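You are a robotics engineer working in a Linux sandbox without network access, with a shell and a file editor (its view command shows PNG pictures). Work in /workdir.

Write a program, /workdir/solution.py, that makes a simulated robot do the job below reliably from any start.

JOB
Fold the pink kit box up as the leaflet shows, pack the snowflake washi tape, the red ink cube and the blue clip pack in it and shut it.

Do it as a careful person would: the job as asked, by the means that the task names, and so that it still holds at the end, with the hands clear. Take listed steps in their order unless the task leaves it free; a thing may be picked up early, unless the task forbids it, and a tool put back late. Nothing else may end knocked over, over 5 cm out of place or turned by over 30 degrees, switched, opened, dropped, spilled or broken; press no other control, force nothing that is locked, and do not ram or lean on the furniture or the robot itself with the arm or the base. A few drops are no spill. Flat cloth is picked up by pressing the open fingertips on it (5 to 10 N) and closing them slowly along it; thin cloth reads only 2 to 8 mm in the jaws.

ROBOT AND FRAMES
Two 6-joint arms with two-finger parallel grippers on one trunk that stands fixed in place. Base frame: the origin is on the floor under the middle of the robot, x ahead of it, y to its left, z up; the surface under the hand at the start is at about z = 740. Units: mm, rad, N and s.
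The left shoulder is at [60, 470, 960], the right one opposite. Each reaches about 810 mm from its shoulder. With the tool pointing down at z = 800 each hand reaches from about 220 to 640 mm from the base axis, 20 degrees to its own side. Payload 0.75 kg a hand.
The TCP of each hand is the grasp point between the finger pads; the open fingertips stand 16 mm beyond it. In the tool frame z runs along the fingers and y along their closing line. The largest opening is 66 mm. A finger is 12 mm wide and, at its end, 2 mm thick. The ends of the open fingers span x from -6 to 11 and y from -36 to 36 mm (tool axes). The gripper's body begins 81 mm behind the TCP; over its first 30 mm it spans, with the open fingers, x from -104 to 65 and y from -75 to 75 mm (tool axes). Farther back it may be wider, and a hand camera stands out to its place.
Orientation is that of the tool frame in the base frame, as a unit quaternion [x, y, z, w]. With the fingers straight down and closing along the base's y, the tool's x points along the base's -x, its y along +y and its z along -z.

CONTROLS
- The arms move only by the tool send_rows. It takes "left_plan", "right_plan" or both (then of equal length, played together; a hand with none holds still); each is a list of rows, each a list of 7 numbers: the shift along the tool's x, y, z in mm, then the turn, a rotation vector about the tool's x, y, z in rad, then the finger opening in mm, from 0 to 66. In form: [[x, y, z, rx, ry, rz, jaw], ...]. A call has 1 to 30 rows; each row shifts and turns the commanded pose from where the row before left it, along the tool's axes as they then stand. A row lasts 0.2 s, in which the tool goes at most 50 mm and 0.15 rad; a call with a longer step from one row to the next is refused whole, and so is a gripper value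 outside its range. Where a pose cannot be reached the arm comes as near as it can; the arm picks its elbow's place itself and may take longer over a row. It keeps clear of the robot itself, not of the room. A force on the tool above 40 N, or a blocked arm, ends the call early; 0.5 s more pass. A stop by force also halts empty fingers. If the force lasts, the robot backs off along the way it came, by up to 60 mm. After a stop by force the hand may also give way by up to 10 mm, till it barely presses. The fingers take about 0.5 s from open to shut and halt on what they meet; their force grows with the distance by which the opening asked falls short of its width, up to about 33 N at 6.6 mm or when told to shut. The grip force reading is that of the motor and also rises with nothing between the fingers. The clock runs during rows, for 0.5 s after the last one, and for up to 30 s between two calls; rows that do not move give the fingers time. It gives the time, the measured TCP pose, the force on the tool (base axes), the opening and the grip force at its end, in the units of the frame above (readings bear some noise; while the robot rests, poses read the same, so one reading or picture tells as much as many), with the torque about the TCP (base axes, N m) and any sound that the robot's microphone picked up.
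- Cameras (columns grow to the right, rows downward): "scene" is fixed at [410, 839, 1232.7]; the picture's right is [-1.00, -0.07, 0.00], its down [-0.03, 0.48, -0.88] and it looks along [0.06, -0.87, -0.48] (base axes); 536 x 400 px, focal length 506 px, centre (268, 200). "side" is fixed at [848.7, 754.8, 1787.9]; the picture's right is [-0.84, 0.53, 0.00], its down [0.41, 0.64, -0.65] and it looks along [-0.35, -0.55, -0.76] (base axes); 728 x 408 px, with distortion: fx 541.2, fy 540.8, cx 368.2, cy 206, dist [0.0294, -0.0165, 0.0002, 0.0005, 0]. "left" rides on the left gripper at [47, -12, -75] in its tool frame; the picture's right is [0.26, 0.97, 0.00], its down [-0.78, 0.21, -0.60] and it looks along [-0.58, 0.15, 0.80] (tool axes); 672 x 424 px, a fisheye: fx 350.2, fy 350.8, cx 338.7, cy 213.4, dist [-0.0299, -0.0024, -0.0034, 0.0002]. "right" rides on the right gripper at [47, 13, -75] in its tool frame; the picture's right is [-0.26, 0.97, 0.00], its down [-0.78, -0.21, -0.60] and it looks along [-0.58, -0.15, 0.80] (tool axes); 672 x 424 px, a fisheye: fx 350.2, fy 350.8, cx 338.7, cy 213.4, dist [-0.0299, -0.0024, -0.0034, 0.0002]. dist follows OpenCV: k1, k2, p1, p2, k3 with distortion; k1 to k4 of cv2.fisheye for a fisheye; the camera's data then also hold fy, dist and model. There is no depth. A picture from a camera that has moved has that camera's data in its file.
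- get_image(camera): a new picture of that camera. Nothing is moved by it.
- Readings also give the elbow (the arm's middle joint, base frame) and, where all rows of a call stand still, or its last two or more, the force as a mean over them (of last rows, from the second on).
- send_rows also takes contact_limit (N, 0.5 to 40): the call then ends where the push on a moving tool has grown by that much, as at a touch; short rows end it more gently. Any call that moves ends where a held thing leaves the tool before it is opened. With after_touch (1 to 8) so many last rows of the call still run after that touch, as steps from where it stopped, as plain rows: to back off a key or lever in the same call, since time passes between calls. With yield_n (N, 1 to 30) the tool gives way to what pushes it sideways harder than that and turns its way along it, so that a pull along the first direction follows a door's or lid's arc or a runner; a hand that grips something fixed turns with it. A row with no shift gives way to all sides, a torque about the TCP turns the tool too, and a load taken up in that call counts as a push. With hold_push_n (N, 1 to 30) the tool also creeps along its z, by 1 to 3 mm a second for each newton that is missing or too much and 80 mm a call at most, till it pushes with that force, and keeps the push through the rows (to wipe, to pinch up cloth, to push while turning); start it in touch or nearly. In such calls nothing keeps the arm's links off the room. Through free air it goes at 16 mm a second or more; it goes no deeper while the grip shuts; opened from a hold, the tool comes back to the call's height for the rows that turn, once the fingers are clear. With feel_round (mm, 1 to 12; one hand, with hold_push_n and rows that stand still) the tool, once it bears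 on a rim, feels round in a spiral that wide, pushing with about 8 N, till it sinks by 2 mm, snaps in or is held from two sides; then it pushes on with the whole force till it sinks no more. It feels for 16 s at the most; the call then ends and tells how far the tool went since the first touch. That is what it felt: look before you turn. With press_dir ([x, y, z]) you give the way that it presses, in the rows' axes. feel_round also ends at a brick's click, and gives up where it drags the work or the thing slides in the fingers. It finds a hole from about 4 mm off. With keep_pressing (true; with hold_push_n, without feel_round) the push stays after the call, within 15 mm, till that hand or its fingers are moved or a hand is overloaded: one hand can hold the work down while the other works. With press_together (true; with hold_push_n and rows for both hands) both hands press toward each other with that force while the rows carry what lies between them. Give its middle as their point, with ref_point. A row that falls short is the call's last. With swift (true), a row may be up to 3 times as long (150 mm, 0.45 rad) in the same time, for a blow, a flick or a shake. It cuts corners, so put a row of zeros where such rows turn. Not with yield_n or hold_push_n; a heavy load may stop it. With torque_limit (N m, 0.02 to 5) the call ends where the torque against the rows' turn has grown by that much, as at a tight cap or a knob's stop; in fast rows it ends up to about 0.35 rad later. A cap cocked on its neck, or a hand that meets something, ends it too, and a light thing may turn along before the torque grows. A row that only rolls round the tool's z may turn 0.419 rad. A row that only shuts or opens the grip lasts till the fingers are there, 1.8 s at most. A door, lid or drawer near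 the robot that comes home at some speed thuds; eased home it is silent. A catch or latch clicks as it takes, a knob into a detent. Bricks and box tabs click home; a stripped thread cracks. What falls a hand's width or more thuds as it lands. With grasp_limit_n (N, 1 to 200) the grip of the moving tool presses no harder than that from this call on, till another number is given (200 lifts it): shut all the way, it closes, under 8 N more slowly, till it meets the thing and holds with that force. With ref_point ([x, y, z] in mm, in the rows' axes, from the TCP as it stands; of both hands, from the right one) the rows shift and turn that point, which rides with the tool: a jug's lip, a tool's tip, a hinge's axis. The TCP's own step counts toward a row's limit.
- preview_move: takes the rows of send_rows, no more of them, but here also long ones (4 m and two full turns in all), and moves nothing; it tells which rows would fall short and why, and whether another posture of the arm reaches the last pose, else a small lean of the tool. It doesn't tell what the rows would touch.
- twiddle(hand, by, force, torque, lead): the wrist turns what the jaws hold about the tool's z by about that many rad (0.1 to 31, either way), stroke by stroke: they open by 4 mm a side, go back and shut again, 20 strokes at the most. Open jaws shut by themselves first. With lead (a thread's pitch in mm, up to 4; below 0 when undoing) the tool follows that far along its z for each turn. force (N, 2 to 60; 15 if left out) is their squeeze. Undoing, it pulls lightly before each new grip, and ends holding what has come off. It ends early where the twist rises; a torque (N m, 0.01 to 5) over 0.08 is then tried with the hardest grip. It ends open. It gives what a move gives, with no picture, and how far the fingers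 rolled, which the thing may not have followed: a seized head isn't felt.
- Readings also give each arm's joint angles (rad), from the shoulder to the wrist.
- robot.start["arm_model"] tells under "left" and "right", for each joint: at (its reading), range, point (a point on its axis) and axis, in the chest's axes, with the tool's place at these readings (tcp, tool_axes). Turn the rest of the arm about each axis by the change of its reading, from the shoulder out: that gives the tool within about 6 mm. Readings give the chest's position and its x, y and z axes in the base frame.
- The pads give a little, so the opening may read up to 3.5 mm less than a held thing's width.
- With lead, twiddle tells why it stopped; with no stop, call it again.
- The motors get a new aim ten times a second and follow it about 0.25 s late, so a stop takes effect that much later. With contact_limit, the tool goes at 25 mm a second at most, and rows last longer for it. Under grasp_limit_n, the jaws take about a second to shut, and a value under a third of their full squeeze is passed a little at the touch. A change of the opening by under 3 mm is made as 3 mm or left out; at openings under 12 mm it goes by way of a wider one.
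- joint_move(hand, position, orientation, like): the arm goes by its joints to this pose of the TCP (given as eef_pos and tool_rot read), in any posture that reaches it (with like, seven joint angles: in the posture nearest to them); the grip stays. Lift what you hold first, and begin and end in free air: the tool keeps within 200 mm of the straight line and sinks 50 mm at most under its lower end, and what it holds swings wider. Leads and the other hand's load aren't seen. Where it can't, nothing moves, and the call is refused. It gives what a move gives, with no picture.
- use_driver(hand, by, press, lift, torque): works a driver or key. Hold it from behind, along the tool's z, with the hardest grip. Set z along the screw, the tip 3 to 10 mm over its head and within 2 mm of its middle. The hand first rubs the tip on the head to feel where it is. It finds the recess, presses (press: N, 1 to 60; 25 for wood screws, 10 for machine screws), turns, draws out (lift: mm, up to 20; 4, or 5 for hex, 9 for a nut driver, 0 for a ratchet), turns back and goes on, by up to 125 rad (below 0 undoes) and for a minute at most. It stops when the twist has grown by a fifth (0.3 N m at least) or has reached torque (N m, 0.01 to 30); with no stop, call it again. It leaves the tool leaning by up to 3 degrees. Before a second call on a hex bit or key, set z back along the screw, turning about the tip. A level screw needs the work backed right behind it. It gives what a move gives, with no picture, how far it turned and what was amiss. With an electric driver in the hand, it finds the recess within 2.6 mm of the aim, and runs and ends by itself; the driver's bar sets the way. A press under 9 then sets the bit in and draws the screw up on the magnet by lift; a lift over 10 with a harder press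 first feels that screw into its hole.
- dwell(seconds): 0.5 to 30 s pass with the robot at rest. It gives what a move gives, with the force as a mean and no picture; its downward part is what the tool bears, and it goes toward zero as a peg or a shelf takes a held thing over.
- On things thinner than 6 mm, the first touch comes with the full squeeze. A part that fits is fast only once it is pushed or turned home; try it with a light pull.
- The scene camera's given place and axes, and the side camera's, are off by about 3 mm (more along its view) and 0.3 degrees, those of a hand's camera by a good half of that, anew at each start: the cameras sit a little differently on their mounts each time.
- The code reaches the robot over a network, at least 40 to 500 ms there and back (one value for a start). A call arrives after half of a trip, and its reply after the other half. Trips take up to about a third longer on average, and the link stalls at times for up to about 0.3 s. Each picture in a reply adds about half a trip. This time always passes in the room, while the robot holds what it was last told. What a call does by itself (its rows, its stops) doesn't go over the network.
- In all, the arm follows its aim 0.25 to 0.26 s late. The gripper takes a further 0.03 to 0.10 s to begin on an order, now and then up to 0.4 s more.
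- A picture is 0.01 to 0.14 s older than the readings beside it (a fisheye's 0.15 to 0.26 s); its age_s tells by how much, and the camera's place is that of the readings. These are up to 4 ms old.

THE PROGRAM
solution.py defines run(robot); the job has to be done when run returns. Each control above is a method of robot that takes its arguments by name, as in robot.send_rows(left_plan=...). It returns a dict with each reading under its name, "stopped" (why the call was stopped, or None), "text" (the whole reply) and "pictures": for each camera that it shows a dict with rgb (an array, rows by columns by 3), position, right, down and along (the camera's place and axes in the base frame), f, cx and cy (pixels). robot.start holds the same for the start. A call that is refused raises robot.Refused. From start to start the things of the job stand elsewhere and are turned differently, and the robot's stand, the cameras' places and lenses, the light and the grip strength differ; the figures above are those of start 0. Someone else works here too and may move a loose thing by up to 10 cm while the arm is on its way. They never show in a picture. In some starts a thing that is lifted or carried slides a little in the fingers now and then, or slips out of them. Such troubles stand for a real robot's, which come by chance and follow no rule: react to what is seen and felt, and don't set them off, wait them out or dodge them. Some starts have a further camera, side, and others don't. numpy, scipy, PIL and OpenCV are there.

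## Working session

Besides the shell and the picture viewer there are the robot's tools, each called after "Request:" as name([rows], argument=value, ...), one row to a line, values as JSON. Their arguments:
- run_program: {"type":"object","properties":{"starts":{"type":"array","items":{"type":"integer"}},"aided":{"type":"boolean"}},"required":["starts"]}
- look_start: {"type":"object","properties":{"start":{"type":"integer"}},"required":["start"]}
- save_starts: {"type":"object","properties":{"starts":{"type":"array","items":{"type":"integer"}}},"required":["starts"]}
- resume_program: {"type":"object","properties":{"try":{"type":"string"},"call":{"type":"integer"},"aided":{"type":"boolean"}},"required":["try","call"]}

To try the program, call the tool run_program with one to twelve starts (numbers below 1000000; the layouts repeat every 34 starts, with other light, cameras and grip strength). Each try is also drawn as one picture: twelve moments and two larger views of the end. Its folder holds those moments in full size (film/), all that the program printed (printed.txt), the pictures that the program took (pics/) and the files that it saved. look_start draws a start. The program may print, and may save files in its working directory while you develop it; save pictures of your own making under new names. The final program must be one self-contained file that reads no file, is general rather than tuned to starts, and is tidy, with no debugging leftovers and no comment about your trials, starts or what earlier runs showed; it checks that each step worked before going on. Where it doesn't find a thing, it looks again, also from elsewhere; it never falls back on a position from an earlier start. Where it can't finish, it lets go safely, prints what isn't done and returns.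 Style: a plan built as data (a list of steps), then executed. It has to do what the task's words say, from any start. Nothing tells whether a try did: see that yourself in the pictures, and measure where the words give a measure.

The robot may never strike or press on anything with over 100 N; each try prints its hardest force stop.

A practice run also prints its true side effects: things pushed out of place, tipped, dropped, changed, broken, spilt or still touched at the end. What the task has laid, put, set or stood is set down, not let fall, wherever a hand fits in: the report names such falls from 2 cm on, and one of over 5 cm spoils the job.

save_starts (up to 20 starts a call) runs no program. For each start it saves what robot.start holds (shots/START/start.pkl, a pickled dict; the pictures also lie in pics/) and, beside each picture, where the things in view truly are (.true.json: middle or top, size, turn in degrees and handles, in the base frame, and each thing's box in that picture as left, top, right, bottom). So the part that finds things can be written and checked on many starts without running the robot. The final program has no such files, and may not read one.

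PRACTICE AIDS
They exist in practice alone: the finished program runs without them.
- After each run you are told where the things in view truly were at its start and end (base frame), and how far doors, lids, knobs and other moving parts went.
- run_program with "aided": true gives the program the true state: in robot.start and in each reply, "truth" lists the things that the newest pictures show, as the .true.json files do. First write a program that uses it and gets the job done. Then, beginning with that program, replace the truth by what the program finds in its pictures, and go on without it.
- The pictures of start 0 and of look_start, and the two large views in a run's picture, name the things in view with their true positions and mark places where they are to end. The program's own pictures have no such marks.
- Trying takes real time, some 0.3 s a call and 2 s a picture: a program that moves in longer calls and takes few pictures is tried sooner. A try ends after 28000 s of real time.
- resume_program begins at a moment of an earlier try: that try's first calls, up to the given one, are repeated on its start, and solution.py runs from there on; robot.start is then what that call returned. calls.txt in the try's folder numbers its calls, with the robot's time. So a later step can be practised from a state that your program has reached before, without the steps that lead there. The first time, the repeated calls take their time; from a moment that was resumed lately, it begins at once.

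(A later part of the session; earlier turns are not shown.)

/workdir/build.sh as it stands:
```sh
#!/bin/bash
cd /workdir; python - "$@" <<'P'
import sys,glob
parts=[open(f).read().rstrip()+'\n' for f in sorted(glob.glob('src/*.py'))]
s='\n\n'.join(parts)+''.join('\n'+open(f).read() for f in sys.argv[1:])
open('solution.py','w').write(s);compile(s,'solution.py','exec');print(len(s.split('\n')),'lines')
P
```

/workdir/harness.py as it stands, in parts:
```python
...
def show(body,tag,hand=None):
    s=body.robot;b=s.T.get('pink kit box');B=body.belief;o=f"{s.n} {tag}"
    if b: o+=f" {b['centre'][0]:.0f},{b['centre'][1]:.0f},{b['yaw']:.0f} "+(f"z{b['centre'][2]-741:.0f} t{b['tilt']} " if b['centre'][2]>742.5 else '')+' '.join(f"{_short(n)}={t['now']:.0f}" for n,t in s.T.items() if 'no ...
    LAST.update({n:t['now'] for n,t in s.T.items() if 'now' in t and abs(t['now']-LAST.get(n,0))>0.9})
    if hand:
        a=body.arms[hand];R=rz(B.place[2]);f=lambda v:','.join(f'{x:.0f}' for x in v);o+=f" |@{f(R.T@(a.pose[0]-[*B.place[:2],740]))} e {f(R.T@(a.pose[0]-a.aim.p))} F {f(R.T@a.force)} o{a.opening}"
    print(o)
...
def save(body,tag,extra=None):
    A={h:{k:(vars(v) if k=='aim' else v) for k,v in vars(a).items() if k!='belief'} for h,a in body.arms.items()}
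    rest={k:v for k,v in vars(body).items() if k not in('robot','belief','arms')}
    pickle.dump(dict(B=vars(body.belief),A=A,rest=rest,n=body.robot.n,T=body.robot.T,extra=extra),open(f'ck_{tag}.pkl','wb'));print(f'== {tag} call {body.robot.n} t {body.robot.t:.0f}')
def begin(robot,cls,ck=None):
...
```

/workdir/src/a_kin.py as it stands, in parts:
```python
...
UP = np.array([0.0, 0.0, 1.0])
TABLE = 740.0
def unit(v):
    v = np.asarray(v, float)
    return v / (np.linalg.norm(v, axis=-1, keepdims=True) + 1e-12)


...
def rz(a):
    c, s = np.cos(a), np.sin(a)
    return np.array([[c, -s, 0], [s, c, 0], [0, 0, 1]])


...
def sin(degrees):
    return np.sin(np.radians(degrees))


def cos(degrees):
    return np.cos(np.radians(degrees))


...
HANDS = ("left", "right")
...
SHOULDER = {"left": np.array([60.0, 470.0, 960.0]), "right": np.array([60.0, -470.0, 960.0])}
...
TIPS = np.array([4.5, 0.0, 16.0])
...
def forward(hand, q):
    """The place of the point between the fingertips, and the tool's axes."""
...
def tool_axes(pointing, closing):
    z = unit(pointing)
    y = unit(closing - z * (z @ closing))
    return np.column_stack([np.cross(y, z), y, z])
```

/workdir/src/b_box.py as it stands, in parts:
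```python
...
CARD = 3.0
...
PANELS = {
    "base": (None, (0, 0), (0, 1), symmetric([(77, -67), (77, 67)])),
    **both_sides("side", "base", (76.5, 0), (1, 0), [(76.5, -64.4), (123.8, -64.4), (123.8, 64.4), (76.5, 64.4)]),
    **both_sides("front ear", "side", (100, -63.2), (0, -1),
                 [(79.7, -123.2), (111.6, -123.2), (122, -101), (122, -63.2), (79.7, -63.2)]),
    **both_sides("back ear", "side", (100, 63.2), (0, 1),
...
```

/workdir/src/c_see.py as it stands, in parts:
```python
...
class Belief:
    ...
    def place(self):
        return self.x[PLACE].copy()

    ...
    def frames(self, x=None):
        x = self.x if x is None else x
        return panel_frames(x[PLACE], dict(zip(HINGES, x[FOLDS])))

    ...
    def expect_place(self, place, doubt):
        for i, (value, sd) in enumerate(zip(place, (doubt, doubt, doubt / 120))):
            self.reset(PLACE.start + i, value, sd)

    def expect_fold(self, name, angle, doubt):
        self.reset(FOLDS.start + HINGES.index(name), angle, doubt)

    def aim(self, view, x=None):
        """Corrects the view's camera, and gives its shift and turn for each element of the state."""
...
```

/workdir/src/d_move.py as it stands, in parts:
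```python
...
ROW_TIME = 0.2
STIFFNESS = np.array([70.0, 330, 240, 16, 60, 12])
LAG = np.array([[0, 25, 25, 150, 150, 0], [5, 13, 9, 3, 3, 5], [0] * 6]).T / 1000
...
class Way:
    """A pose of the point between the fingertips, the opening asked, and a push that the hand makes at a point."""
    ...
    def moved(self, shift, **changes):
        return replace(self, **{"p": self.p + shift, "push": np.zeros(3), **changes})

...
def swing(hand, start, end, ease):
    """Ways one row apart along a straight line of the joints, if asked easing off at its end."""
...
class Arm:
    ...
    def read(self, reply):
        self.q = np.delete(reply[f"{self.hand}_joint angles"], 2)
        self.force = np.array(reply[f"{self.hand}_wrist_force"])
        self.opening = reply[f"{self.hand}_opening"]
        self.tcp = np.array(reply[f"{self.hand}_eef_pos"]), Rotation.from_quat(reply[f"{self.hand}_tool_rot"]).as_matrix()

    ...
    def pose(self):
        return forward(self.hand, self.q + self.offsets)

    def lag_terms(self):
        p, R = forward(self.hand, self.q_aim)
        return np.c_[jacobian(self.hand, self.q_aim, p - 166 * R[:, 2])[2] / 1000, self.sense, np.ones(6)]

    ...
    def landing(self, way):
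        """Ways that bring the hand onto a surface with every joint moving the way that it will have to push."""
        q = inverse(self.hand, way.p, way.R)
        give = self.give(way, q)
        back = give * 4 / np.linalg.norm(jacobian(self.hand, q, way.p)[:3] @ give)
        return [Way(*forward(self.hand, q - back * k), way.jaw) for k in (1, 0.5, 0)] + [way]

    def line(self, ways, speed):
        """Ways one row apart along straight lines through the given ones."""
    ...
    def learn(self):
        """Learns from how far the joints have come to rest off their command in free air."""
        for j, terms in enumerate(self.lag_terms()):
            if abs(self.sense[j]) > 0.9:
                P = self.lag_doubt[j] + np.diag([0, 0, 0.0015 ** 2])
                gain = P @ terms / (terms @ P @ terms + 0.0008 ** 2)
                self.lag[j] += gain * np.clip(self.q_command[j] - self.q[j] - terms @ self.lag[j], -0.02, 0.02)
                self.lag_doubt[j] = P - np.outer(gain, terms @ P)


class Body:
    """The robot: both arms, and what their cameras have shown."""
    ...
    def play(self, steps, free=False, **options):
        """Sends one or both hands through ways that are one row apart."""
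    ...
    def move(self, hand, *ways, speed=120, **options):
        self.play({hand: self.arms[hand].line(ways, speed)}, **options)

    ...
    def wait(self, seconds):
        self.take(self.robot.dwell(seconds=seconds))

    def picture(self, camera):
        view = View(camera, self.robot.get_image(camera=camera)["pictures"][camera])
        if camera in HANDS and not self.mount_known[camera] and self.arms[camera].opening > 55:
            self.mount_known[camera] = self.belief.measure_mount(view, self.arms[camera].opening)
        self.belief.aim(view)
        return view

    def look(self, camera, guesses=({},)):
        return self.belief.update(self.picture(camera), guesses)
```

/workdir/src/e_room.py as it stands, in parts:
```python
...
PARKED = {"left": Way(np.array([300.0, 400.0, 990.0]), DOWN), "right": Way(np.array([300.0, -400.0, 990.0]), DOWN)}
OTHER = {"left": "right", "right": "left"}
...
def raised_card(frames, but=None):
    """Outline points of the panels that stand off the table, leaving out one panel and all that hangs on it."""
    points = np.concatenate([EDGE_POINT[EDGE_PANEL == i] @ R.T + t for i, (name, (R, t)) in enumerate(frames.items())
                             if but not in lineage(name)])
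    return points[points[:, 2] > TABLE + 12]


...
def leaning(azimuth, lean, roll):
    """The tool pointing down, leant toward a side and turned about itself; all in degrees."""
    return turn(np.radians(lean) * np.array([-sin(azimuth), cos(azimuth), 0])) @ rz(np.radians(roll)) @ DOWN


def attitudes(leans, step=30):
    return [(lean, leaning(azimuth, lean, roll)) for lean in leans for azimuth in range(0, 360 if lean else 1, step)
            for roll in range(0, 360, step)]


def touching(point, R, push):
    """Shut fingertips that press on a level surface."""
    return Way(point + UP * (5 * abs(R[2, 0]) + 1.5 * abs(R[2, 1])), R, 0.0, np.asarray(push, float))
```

```bash
cd /workdir
python - <<'E'
s=open('src/d_move.py').read()
s=s.replace("STIFFNESS = np.array([70.0, 330, 240, 16, 60, 12])","STIFFNESS = np.array([72.0, 315, 270, 48, 120, 24])")
s=s.replace('''        """Learns from how far the joints have come to rest off their command in free air."""
''','''        """Learns from how far the joints have come to rest off their command in free air."""
        expected = self.q + (self.lag * self.lag_terms()).sum(1)
        if abs(self.q_command - expected).max() > 0.04:
            print('   re-anchor', (self.q_command - expected) * 1000)
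            p, R = forward(self.hand, expected)
            self.command, self.q_command = (p - R @ TIPS, R), expected
            return
''')
open('src/d_move.py','w').write(s)
s=open('harness.py').read()
s+='''
import sys as _sys
_play=Body.play;AUTO=[True]
def _pl(b,steps,free=False,**o):
    f=_sys._getframe(1)
    while f.f_code.co_name in('move','play','_pl','together','rise'): f=f.f_back
    try: _play(b,steps,free,**o)
    finally:
        if AUTO[0] and not free: show(b,f"{f.f_code.co_name[:9]}:{f.f_lineno} {list(steps)[0][0]}",list(steps)[0])
Body.play=_pl
'''
open('harness.py','w').write(s)
E
cat > src/f_skills.py <<'E'
# ---------------------------------------------------------------- Ways about a crease

class Crease:
    """Places and hand poses about a crease. Angles count from the flat panel, as the fold's do."""

    def __init__(self, frames, name, along=0.0, flip=1, pitch=78.0, gap=60.0):
        parent, hinge, outward, _ = PANELS[name]
        R, t = frames[parent]
        self.out, self.up, self.flip, self.pitch, self.gap = R @ [*outward, 0], R[:, 2], flip, pitch, gap
        self.origin = t + R @ [*hinge, 0] + np.cross(self.out, self.up) * along

    def ray(self, angle):
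        return self.out * cos(angle) + self.up * sin(angle)

    def point(self, radius, angle, outside=CARD / 2):
        return self.origin + radius * self.ray(angle) + outside * self.ray(angle - 90)

    def finger(self, point, push=np.zeros(3), pitch=None, gap=None):
        """The open hand astride the crease, with its outer fingertip at a point and its fingers at a pitch."""
        pitch, gap = self.pitch if pitch is None else pitch, self.gap if gap is None else gap
        lever = gap / 2 * self.ray(pitch - 90)
        return Way(point - lever, tool_axes(-self.ray(pitch), self.flip * self.ray(pitch - 90)), gap, push, lever)

    def beside(self, length):
        return self.finger(self.point(length + 8, 0), -2 * UP)

    def against(self, length, force):
        return [self.finger(self.point(length, 0), -2 * UP - share * force * self.out) for share in (0.2, 1)]

    def lifting(self, length, force, last):
        """The fingertip pushes on the edge of a flat panel and takes it up by friction."""
        angles = np.arange(0, last, np.degrees(2.2 / length))
        return [self.finger(self.point(length, a), 150 / length * self.ray(a + 90) - force * self.ray(a)) for a in angles]

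    def sweeping(self, length, force, last):
        """The finger carries the edge of a raised panel up on its pad, then pushes the panel over with its tip."""
        ways, grip = [], 13.0
        for a in np.r_[np.arange(np.degrees(6 / length), last - 3, np.degrees(5 / length)), last]:
            depth = np.interp(a, (35, 70), (6, grip))
            point = self.point(length, a) - depth * self.ray(max(a, self.pitch))
            ways.append(self.finger(point, 150 / length * self.ray(a + 90) - np.interp(a, (35, 60), (force, 0)) * self.ray(a)))
        return ways


# ---------------------------------------------------------------- Skills

class Worker(Body):
    """What the hands can do with the box."""

    def at(self, x, y, z):
        return np.array([*self.belief.place[:2], TABLE]) + self.along(x, y, z)

    def along(self, x, y, z):
        return rz(self.belief.place[2]) @ [x, y, z]

    def card(self, but=None):
        return raised_card(self.belief.frames(), but)

    def go(self, hand, way):
        """Takes a hand through free air, by a detour if the straight way has no room."""
        arm, card, others = self.arms[hand], self.card(), [self.arms[OTHER[hand]].aim]
        start, parked = arm.aim, replace(PARKED[hand], jaw=way.jaw)
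        lifted = lambda w, z: w.moved(UP * max(0.0, TABLE + z - w.p[2]))
        routes = [[way]] + [[lifted(start, z), lifted(way, z), way] for z in (90, 160, 240)]
        routes += [[lifted(start, z), parked, lifted(way, z), way] for z in (90, 160, 240)]
        best = (-np.inf, [])
        for route in routes:
            steps = [step for a, b in zip([start] + route, route) for step in swing(hand, a, b, b is way)]
            inner = [step for step in steps if min(np.linalg.norm(step.p - w.p) for w in (start, way)) > 15] or steps
            low = min(step.p[2] for step in steps) - min(start.p[2], way.p[2], TABLE + 45) + 5
            best = max(best, (min(room(hand, inner, card, others), low, 3), steps), key=lambda pair: pair[0])
            if best[0] >= 3:
                break
        if best[0] < 0: print('   go: tight', best[0])
        self.play({hand: best[1]}, free=True)

    def touch_down(self, hand, way):
        steps = self.arms[hand].landing(way)
        self.go(hand, steps[0].moved(25 * UP))
        self.move(hand, steps[0], speed=60, free=True)
        self.move(hand, *steps[1:], speed=20)

    def rise(self, hand, height=60):
        way = self.arms[hand].aim
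        self.move(hand, way.moved(0), way.moved(8 * UP), way.moved(height * UP))

    def together(self, hand, *ways, speed=120, **options):
        """Moves a hand while the other, which holds the card down, bears against most of its push."""
        steps, hold = self.arms[hand].line(ways, speed), self.arms[OTHER[hand]].aim
        bearing = [replace(hold, push=hold.push * UP - 0.65 * step.push * [1, 1, 0]) for step in steps]
        self.play({hand: steps, OTHER[hand]: bearing}, **options)

    def best_hold(self, hand, spots, force, card, others):
        """The place and attitude in which a hand can hold the card down with most room, and that room."""
        ways = [(touching(spot, R, -force * UP), lean) for spot in spots for lean, R in attitudes((0, 15, 30, 42))]
        return max(((room(hand, [way], card, others) - lean / 20, way) for way, lean in ways), key=lambda pair: pair[0])

    def view_from(self, hand, target, attitude):
        return Way(target + attitude @ [70.0, 0, -140], attitude)

    def calibrate(self, hand, target):
        """Looks at the box in three attitudes that differ, which shows the offsets of the arm's joints."""
        toward = np.degrees(np.arctan2(*(SHOULDER[hand] - target)[1::-1]))
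        for side, lean, roll in ((0, 10, 0), (70, 25, 70), (-70, 25, -70)):
            ways = [self.view_from(hand, target, leaning(toward + side * k, lean + more, toward + 180 + roll * j))
                    for more in (0, 15) for k in (1, 0.5) for j in (1, 0.5)]
            ways = [way for way in ways if room(hand, [way], self.card(), [self.arms[OTHER[hand]].aim]) > 3]
            if ways:
                self.go(hand, ways[0])
                self.look(hand)

    def plan_fold(self, name, length, last, along, reaches, frames):
        """The room, the working hand, its attitude at the crease, and the other hand's hold."""
        def ways(attitude):
            crease = Crease(frames, name, *attitude)
            return [crease.beside(length), crease.beside(length).moved(90 * UP)] + crease.sweeping(length, 0, last)[::-4]
        card, plans = raised_card(frames, name), []
        options = [(hand, (along, flip, pitch, gap)) for hand in HANDS for flip in (1, -1)
                   for pitch, gap in ((78, 60), (75, 34), (65, 34))]
        for spare, hand, attitude in sorted((room(hand, ways(a), card), hand, a) for hand, a in options)[:-5:-1]:
            if spare > 0:
                spots = [Crease(frames, name, along).point(reach, 180) for reach in reaches]
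                rest, hold = self.best_hold(OTHER[hand], spots, 25, card, ways(attitude))
                plans.append((min(spare, rest), hand, attitude, hold))
        return max(plans, key=lambda plan: plan[0], default=(-99, None, None, None))

    def fold_up(self, name, length, last, seconds, along, reaches):
        """Lifts a flat panel by its edge, folds it over to an angle and holds it there for a while."""
        spare, hand, attitude, hold = self.plan_fold(name, length, last, along, reaches, self.belief.frames())
        print('   plan', round(spare), hand, attitude, hold.R[:, 2])
        holder, arm = OTHER[hand], self.arms[hand]
        self.go(holder, PARKED[holder])
        self.go(hand, Crease(self.belief.frames(), name, *attitude).beside(length).moved(90 * UP))
        self.touch_down(holder, hold)
        self.look(hand)
        crease = Crease(self.belief.frames(), name, *attitude)
        self.touch_down(hand, crease.beside(length))
        self.together(hand, *crease.against(length, 10), speed=20)
        crease.origin += crease.out * np.clip((arm.pose[0] - arm.aim.p) @ crease.out, -6, 6)
        self.together(hand, *crease.lifting(length, 10, 36))
        self.together(hand, arm.aim.moved(12 * crease.out), crease.beside(length).moved(6 * UP), crease.beside(length), speed=50)
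        self.together(hand, *crease.against(length - 1, 7), speed=20)
        sweep = crease.sweeping(length, 7, last)
        self.together(hand, *sweep)
        self.wait(seconds)
        back = [way.moved(0) for way in sweep[::-3] if (way.p - crease.origin) @ crease.out < -crease.gap / 2 + 12]
        self.together(hand, *back, back[-1].moved(12 * crease.out + 10 * UP), back[-1].moved(12 * crease.out + 80 * UP))
        self.rise(holder)
E
cat > x4.py <<'E'
def run(robot):
    b=begin(robot,Worker,'/workdir/runs/023_start29/ck_a.pkl');B=b.belief
    b.fold_up('left side',47.3,138,8,0,(90,110,125));B.expect_fold('left side',80,10);B.expect_place(B.place,4);b.look('left');b.look('scene')
    b.go('right',PARKED['right'])
    w=touching(b.at(0,0,3),leaning(0,0,-50),-12*UP);d=np.array([345,125,0.])-[*B.place[:2],0]
    b.touch_down('left',w);b.move('left',replace(w,push=w.push+6*unit(d)),replace(w,p=w.p+d,push=w.push+6*unit(d)),speed=40);b.rise('left');b.move('left',b.arms['left'].aim.moved(40*UP,jaw=66))
    B.expect_place(B.place+d,10);b.look('left');save(b,'a')
    b.fold_up('right side',47.3,138,8,0,(90,110,125));B.expect_fold('right side',80,10);B.expect_place(B.place,4);b.look('left');b.look('scene')
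    save(b,'b')
E
./build.sh harness.py x4.py
```

```text
958 lines
```

Request:
resume_program(try="023_start29", call=49, aided=true)

```text
start 29: the program ran to its end; ended at 220 s after 47 calls; force stops 0; side effects: none; picture: runs/024_start29/film.png
truly, at the start (base frame, mm): pink kit box middle [396.0, 140.0, 741.0], turned -16.0 degrees; snowflake washi tape middle [475.0, -236.0, 757.0], turned -97.0 degrees; pink kit box inside top [396.0, 142.0, 743.0], turned -16.0 degrees; red ink cube middle [400.0, -213.0, 757.0], turned 71.0 degrees; blue clip pack middle [336.0, -166.0, 757.0], turned 57.0 degrees; goods board middle [403.0, -205.0, 744.0], turned 63.0 degrees; pink kit box front wall middle [371.0, 53.0, 741.0], turned to -0.0 degrees (shut 90.0, open 0.0); pink kit box left front ear middle [275.0, 78.0, 741.0], turned to -0.0 degrees (shut 90.0, open 0.0); pink kit box wall top middle [364.0, 27.0, 741.0], turned to -0.0 degrees (shut 90.0, open 0.0); pink kit box inner wall middle [357.0, 2.0, 741.0], turned to 0.0 degrees (shut 90.0, open 0.0); pink kit box left side middle [299.0, 167.0, 741.0], turned to -0.0 degrees (shut 90.0, open 0.0); pink kit box right front ear middle [467.0, 24.0, 741.0], turned to -0.0 degrees (shut 90.0, open 0.0); pink kit box back wall middle [420.0, 227.0, 741.0], turned to -0.0 degrees (shut 90.0, open 0.0); pink kit box right side middle [492.0, 113.0, 741.0], turned to -0.0 degrees (shut 90.0, open 0.0); pink kit box left back ear middle [324.0, 254.0, 741.0], turned to 0.0 degrees (shut 90.0, open 0.0); pink kit box right back ear middle [516.0, 200.0, 741.0], turned to 0.0 degrees (shut 90.0, open 0.0)
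truly, at the end (base frame, mm): pink kit box middle [354.0, 115.0, 742.0], turned -16.0 degrees; snowflake washi tape middle [475.0, -236.0, 757.0], turned -97.0 degrees; pink kit box inside top [355.0, 116.0, 743.0], turned -16.0 degrees; red ink cube middle [400.0, -213.0, 757.0], turned 71.0 degrees; blue clip pack middle [336.0, -166.0, 757.0], turned 57.0 degrees; pink kit box left side middle [258.0, 143.0, 744.0], turned to 6.8 degrees (shut 90.0, open 0.0); pink kit box front wall middle [329.0, 28.0, 742.0], turned to 0.0 degrees (shut 90.0, open 0.0); pink kit box left front ear middle [232.0, 54.0, 744.0], turned to 0.0 degrees (shut 90.0, open 0.0); pink kit box right side middle [432.0, 92.0, 765.0], turned to 79.2 degrees (shut 90.0, open 0.0); pink kit box back wall middle [379.0, 202.0, 742.0], turned to -0.0 degrees (shut 90.0, open 0.0); pink kit box wall top middle [321.0, 2.0, 742.0], turned to 0.1 degrees (shut 90.0, open 0.0); pink kit box left back ear middle [283.0, 229.0, 744.0], turned to 0.1 degrees (shut 90.0, open 0.0); pink kit box right back ear middle [457.0, 178.0, 765.0], turned to -0.2 degrees (shut 90.0, open 0.0); pink kit box inner wall middle [314.0, -23.0, 742.0], turned to -0.0 degrees (shut 90.0, open 0.0); pink kit box right front ear middle [406.0, 3.0, 765.0], turned to -0.2 degrees (shut 90.0, open 0.0); pink kit box lid middle [403.0, 283.0, 742.0], turned to -0.0 degrees (shut 90.0, open 0.0)
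truly, parts that move: pink kit box front wall turns from 90 (shut) to 0 (open) degrees: -0 at the start, -0 to 0.1 on the way, 0 at the end; pink kit box left front ear turns from 90 (shut) to 0 (open) degrees: -0 at the start, -0 to -0 on the way, 0 at the end; pink kit box wall top turns from 90 (shut) to 0 (open) degrees: -0 at the start, -0 to 0.1 on the way, 0.1 at the end; pink kit box inner wall turns from 90 (shut) to 0 (open) degrees: 0 at the start, 0 to 0 on the way, -0 at the end; pink kit box left side turns from 90 (shut) to 0 (open) degrees: -0 at the start, -0 to 6.8 on the way, 6.8 at the end; pink kit box right front ear turns from 90 (shut) to 0 (open) degrees: -0 at the start, -0.2 to -0 on the way, -0.2 at the end; pink kit box back wall turns from 90 (shut) to 0 (open) degrees: -0 at the start, -0 to -0 on the way, -0 at the end; pink kit box right side turns from 90 (shut) to 0 (open) degrees: -0 at the start, -0 to 134.2 on the way, 79.2 at the end
   plan -8 left (0, 1, 78, 60) [ 0.   0.7 -0.7]
   ! 54 right hand out of reach, approached as far as the arm can: row 8 (row 8: joint 2 at its end (1 is at the shoulder); short by 10.0 mm and 0.017 rad) | right joints allow a turn about the tool's z of: [2.094, -4.014]
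54 touch_dow:807 r 413,111,-13  |@32,0,6 e -1,0,1 F 6,10,18 o0.0
   look 55 left ok (154, 154) [408.1 114.5 -12.5] 
58 touch_dow:807 l 413,111,-13  |@-103,-1,6 e -0,-1,0 F 1,-0,5 o59.8
59 fold_up:864 l 413,111,-13  |@-92,1,8 e 2,1,1 F -12,-1,-1 o61.7
60 fold_up:866 l 412,111,-13  |@-67,8,39 e 18,8,5 F -0,-1,-1 o60.0
61 fold_up:867 l 412,111,-13  |@-101,1,7 e -1,1,0 F -1,1,9 o60.0
62 fold_up:868 l 412,111,-13  |@-93,-1,7 e -1,-1,0 F -12,3,1 o61.2
63 fold_up:870 l 413,110,-13 ls=7 |@-17,1,32 e 3,1,0 F -2,1,2 o60.0
65 fold_up:873 l 413,110,-13  |@-62,-4,124 e -1,-4,2 F 1,-0,-1 o60.0
66 fold_up:874 r 414,110,-13  |@31,-2,62 e -3,-3,-3 F 3,7,-2 o0.0
   look 67 left ok (110, 146) [408.7 112.7 -12.4] ls=78/7
   look 68 scene ok (215, 347) [409.5 113.  -12.3] ls=78/7
72 touch_dow:807 l 414,110,-13  |@-1,1,3 e -1,1,-0 F 1,-1,13 o0.0
73 run:954 l 355,119,-16  |@-71,-4,3 e -6,-2,-0 F 5,-1,6 o0.0
74 run:954 l 355,119,-16  |@-65,-2,63 e 1,-0,0 F 0,1,-1 o0.0
75 run:954 l 355,119,-16  |@-65,-1,103 e 1,1,-0 F -1,1,-1 o66.0
   look 76 left ok (140, 162) [349.5 122.1 -15.9] ls=78/7
== a call 76 t 164
   plan -11 left (0, -1, 78, 60) [ 0.4  0.2 -0.9]
   re-anchor [-27.8  -5.6  17.9  32.4  11.2 -41.6]
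82 touch_dow:807 r 354,118,-16  |@-35,0,6 e -1,0,0 F 1,11,21 o0.0
   look 83 left ok (147, 165) [350.  121.7 -16. ] ls=77/7
86 touch_dow:807 l 354,118,-16  |@104,2,7 e 1,2,1 F -3,1,5 o60.2
87 fold_up:864 l 354,118,-16  |@94,-0,8 e -0,-0,1 F 7,2,3 o61.0
88 fold_up:866 l 354,117,-16 rs=12 |@85,-1,32 e -2,-1,-1 F 5,-1,-1 o60.2
89 fold_up:867 l 355,117,-16 rs=9 |@105,0,7 e 2,0,1 F -4,3,5 o60.0
90 fold_up:868 l 355,117,-16  |@93,-0,8 e -0,-0,1 F 7,0,2 o60.5
91 fold_up:870 l 354,117,-16 rs=134 |@25,0,34 e 2,0,3 F 5,-1,2 o60.2
93 fold_up:873 l 354,116,-16 rs=79 |@65,3,118 e 2,3,-4 F 0,-1,-1 o60.0
94 fold_up:874 r 354,115,-16  |@-35,-7,44 e -1,-7,-21 F -0,0,-1 o0.0
   look 95 left ok (129, 140) [351.7 118.7 -15.3] ls=79/7
   look 96 scene ok (157, 234) [351.3 119.2 -15.7] ls=79/7
== b call 96 t 219
```

```bash
cd /workdir; cat > x4.py <<'E'
_tog=Worker.together;CNT=[0]
def tog(b,hand,*ways,**o):
    CNT[0]+=1
    if CNT[0]!=5: return _tog(b,hand,*ways,**o)
    for i in range(0,8):
        _tog(b,hand,ways[i]);show(b,'  holder','right');b.picture('left')
    raise SystemExit
Worker.together=tog
def run(robot):
    b=begin(robot,Worker,'/workdir/runs/023_start29/ck_a.pkl');B=b.belief
    try: b.fold_up('left side',47.3,138,8,0,(90,110,125))
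    except SystemExit: pass
E
./build.sh harness.py x4.py
```

```text
961 lines
```

Request:
resume_program(try="023_start29", call=49, aided=true)

```text
start 29: the program ran to its end; ended at 137 s after 29 calls; force stops 0; side effects: kit box is still touched; kit box left side is still touched; picture: runs/025_start29/film.png
truly, at the start (base frame, mm): pink kit box middle [396.0, 140.0, 741.0], turned -16.0 degrees; snowflake washi tape middle [475.0, -236.0, 757.0], turned -97.0 degrees; pink kit box inside top [396.0, 142.0, 743.0], turned -16.0 degrees; red ink cube middle [400.0, -213.0, 757.0], turned 71.0 degrees; blue clip pack middle [336.0, -166.0, 757.0], turned 57.0 degrees; goods board middle [403.0, -205.0, 744.0], turned 63.0 degrees; pink kit box front wall middle [371.0, 53.0, 741.0], turned to -0.0 degrees (shut 90.0, open 0.0); pink kit box left front ear middle [275.0, 78.0, 741.0], turned to -0.0 degrees (shut 90.0, open 0.0); pink kit box wall top middle [364.0, 27.0, 741.0], turned to -0.0 degrees (shut 90.0, open 0.0); pink kit box inner wall middle [357.0, 2.0, 741.0], turned to 0.0 degrees (shut 90.0, open 0.0); pink kit box left side middle [299.0, 167.0, 741.0], turned to -0.0 degrees (shut 90.0, open 0.0); pink kit box right front ear middle [467.0, 24.0, 741.0], turned to -0.0 degrees (shut 90.0, open 0.0); pink kit box back wall middle [420.0, 227.0, 741.0], turned to -0.0 degrees (shut 90.0, open 0.0); pink kit box right side middle [492.0, 113.0, 741.0], turned to -0.0 degrees (shut 90.0, open 0.0); pink kit box left back ear middle [324.0, 254.0, 741.0], turned to 0.0 degrees (shut 90.0, open 0.0); pink kit box right back ear middle [516.0, 200.0, 741.0], turned to 0.0 degrees (shut 90.0, open 0.0)
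truly, at the end (base frame, mm): pink kit box middle [412.0, 111.0, 741.0], turned -13.0 degrees; snowflake washi tape middle [475.0, -236.0, 757.0], turned -97.0 degrees; pink kit box inside top [413.0, 113.0, 743.0], turned -13.0 degrees; red ink cube middle [400.0, -213.0, 757.0], turned 71.0 degrees; blue clip pack middle [336.0, -166.0, 757.0], turned 57.0 degrees; pink kit box left side middle [323.0, 132.0, 759.0], turned to 49.1 degrees (shut 90.0, open 0.0); pink kit box right side middle [510.0, 89.0, 742.0], turned to 0.0 degrees (shut 90.0, open 0.0); pink kit box front wall middle [392.0, 23.0, 742.0], turned to 0.0 degrees (shut 90.0, open 0.0); pink kit box left back ear middle [343.0, 219.0, 759.0], turned to 0.0 degrees (shut 90.0, open 0.0); pink kit box left front ear middle [302.0, 42.0, 759.0], turned to 0.0 degrees (shut 90.0, open 0.0); pink kit box right front ear middle [489.0, -1.0, 742.0], turned to 0.0 degrees (shut 90.0, open 0.0); pink kit box back wall middle [433.0, 199.0, 741.0], turned to 0.0 degrees (shut 90.0, open 0.0); pink kit box wall top middle [386.0, -3.0, 742.0], turned to 0.1 degrees (shut 90.0, open 0.0); pink kit box right back ear middle [530.0, 176.0, 742.0], turned to 0.0 degrees (shut 90.0, open 0.0); pink kit box inner wall middle [380.0, -29.0, 742.0], turned to -0.0 degrees (shut 90.0, open 0.0); pink kit box left lid wing middle [365.0, 305.0, 742.0], turned to 0.0 degrees (shut 90.0, open 0.0)
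truly, parts that move: pink kit box front wall turns from 90 (shut) to 0 (open) degrees: -0 at the start, -0 to -0 on the way, 0 at the end; pink kit box left front ear turns from 90 (shut) to 0 (open) degrees: -0 at the start, -0 to -0 on the way, 0 at the end; pink kit box wall top turns from 90 (shut) to 0 (open) degrees: -0 at the start, -0 to 0.1 on the way, 0.1 at the end; pink kit box inner wall turns from 90 (shut) to 0 (open) degrees: 0 at the start, 0 to 0 on the way, -0 at the end; pink kit box left side turns from 90 (shut) to 0 (open) degrees: -0 at the start, -0 to 49.1 on the way, 49.1 at the end; pink kit box right front ear turns from 90 (shut) to 0 (open) degrees: -0 at the start, -0 to -0 on the way, 0 at the end; pink kit box back wall turns from 90 (shut) to 0 (open) degrees: -0 at the start, -0 to -0 on the way, 0 at the end; pink kit box right side turns from 90 (shut) to 0 (open) degrees: -0 at the start, -0 to -0 on the way, 0 at the end
   plan -8 left (0, 1, 78, 60) [ 0.   0.7 -0.7]
   ! 54 right hand out of reach, approached as far as the arm can: row 8 (row 8: joint 2 at its end (1 is at the shoulder); short by 9.0 mm and 0.017 rad) | right joints allow a turn about the tool's z of: [2.094, -4.014]
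54 touch_dow:807 r 413,112,-13  |@33,1,6 e -0,1,1 F 5,11,17 o0.0
   look 55 left ok (154, 154) [408.2 114.8 -12.5] 
58 touch_dow:807 l 413,112,-13  |@-103,-1,7 e -1,-1,1 F -0,-1,6 o59.8
59 tog:952 l 413,112,-13  |@-92,0,7 e 3,0,1 F -13,0,-0 o61.7
60 tog:952 l 412,111,-13 ls=9 |@-65,10,39 e 19,10,6 F -1,-1,-2 o60.0
61 tog:952 l 412,111,-13  |@-100,1,6 e -0,1,0 F -1,0,9 o60.0
62 tog:952 l 412,111,-13  |@-91,-2,7 e -1,-2,1 F -10,1,2 o61.2
63 tog:954 l 412,111,-13 ls=10 |@-91,-1,7 e -1,-1,1 F -12,1,0 o61.4
63   holder 412,111,-13  |@32,0,6 e -1,-0,0 F 7,3,20 o0.0
65 tog:954 l 412,111,-13 ls=16 |@-89,-1,13 e 0,-1,2 F -10,2,-2 o61.7
65   holder 412,111,-13  |@32,0,6 e -1,-0,0 F 7,3,20 o0.0
67 tog:954 l 412,111,-13 ls=21 |@-89,-1,17 e -0,-1,1 F -10,-0,-1 o61.2
67   holder 412,111,-13  |@32,0,6 e -1,-0,0 F 7,3,19 o0.0
69 tog:954 l 412,111,-13 ls=27 |@-87,-1,22 e -0,-1,1 F -10,0,-2 o61.2
69   holder 412,111,-13  |@32,-0,5 e -2,-1,-0 F 7,4,19 o0.0
71 tog:954 l 412,111,-13 ls=33 |@-85,-1,25 e -1,-1,0 F -9,0,-2 o61.2
71   holder 412,111,-13  |@32,-0,5 e -2,-1,-0 F 8,4,19 o0.0
73 tog:954 l 412,111,-13 ls=39 |@-82,-1,29 e -0,-1,0 F -8,-0,-1 o61.2
73   holder 412,111,-13  |@32,-0,6 e -2,-1,0 F 6,4,18 o0.0
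75 tog:954 l 412,111,-13 ls=44 |@-80,-1,32 e -2,-1,0 F -8,1,1 o61.2
75   holder 412,111,-13  |@32,-0,6 e -1,-1,1 F 3,1,19 o0.0
77 tog:954 l 412,111,-13 ls=49 |@-76,-1,34 e -2,-1,-0 F -7,1,-0 o61.0
77   holder 412,111,-13  |@32,0,6 e -1,-0,1 F 4,5,20 o0.0
```

```bash
cd /workdir; ls; wc -l src/*.py
```

```text
build.sh
cam.py
dev.py
exp1.py
exp2.py
exp3.py
exp4.py
exp5.py
exp6.py
harness.py
kin.py
lay.py
model.py
off.py
old_skills.py
pics
poses.json
ref.npy
runs
see.py
sheet.py
shots
solution.py
src
start0
t1.py
t10.py
t11.py
t2.py
t3.py
t4.py
t5.py
t6.py
t7.py
t8.py
t9.py
v
x1.py
x2.py
x3.py
x4.py
xlib.py
   99 src/a_kin.py
  109 src/b_box.py
  249 src/c_see.py
  194 src/d_move.py
   65 src/e_room.py
  148 src/f_skills.py
  864 total
```

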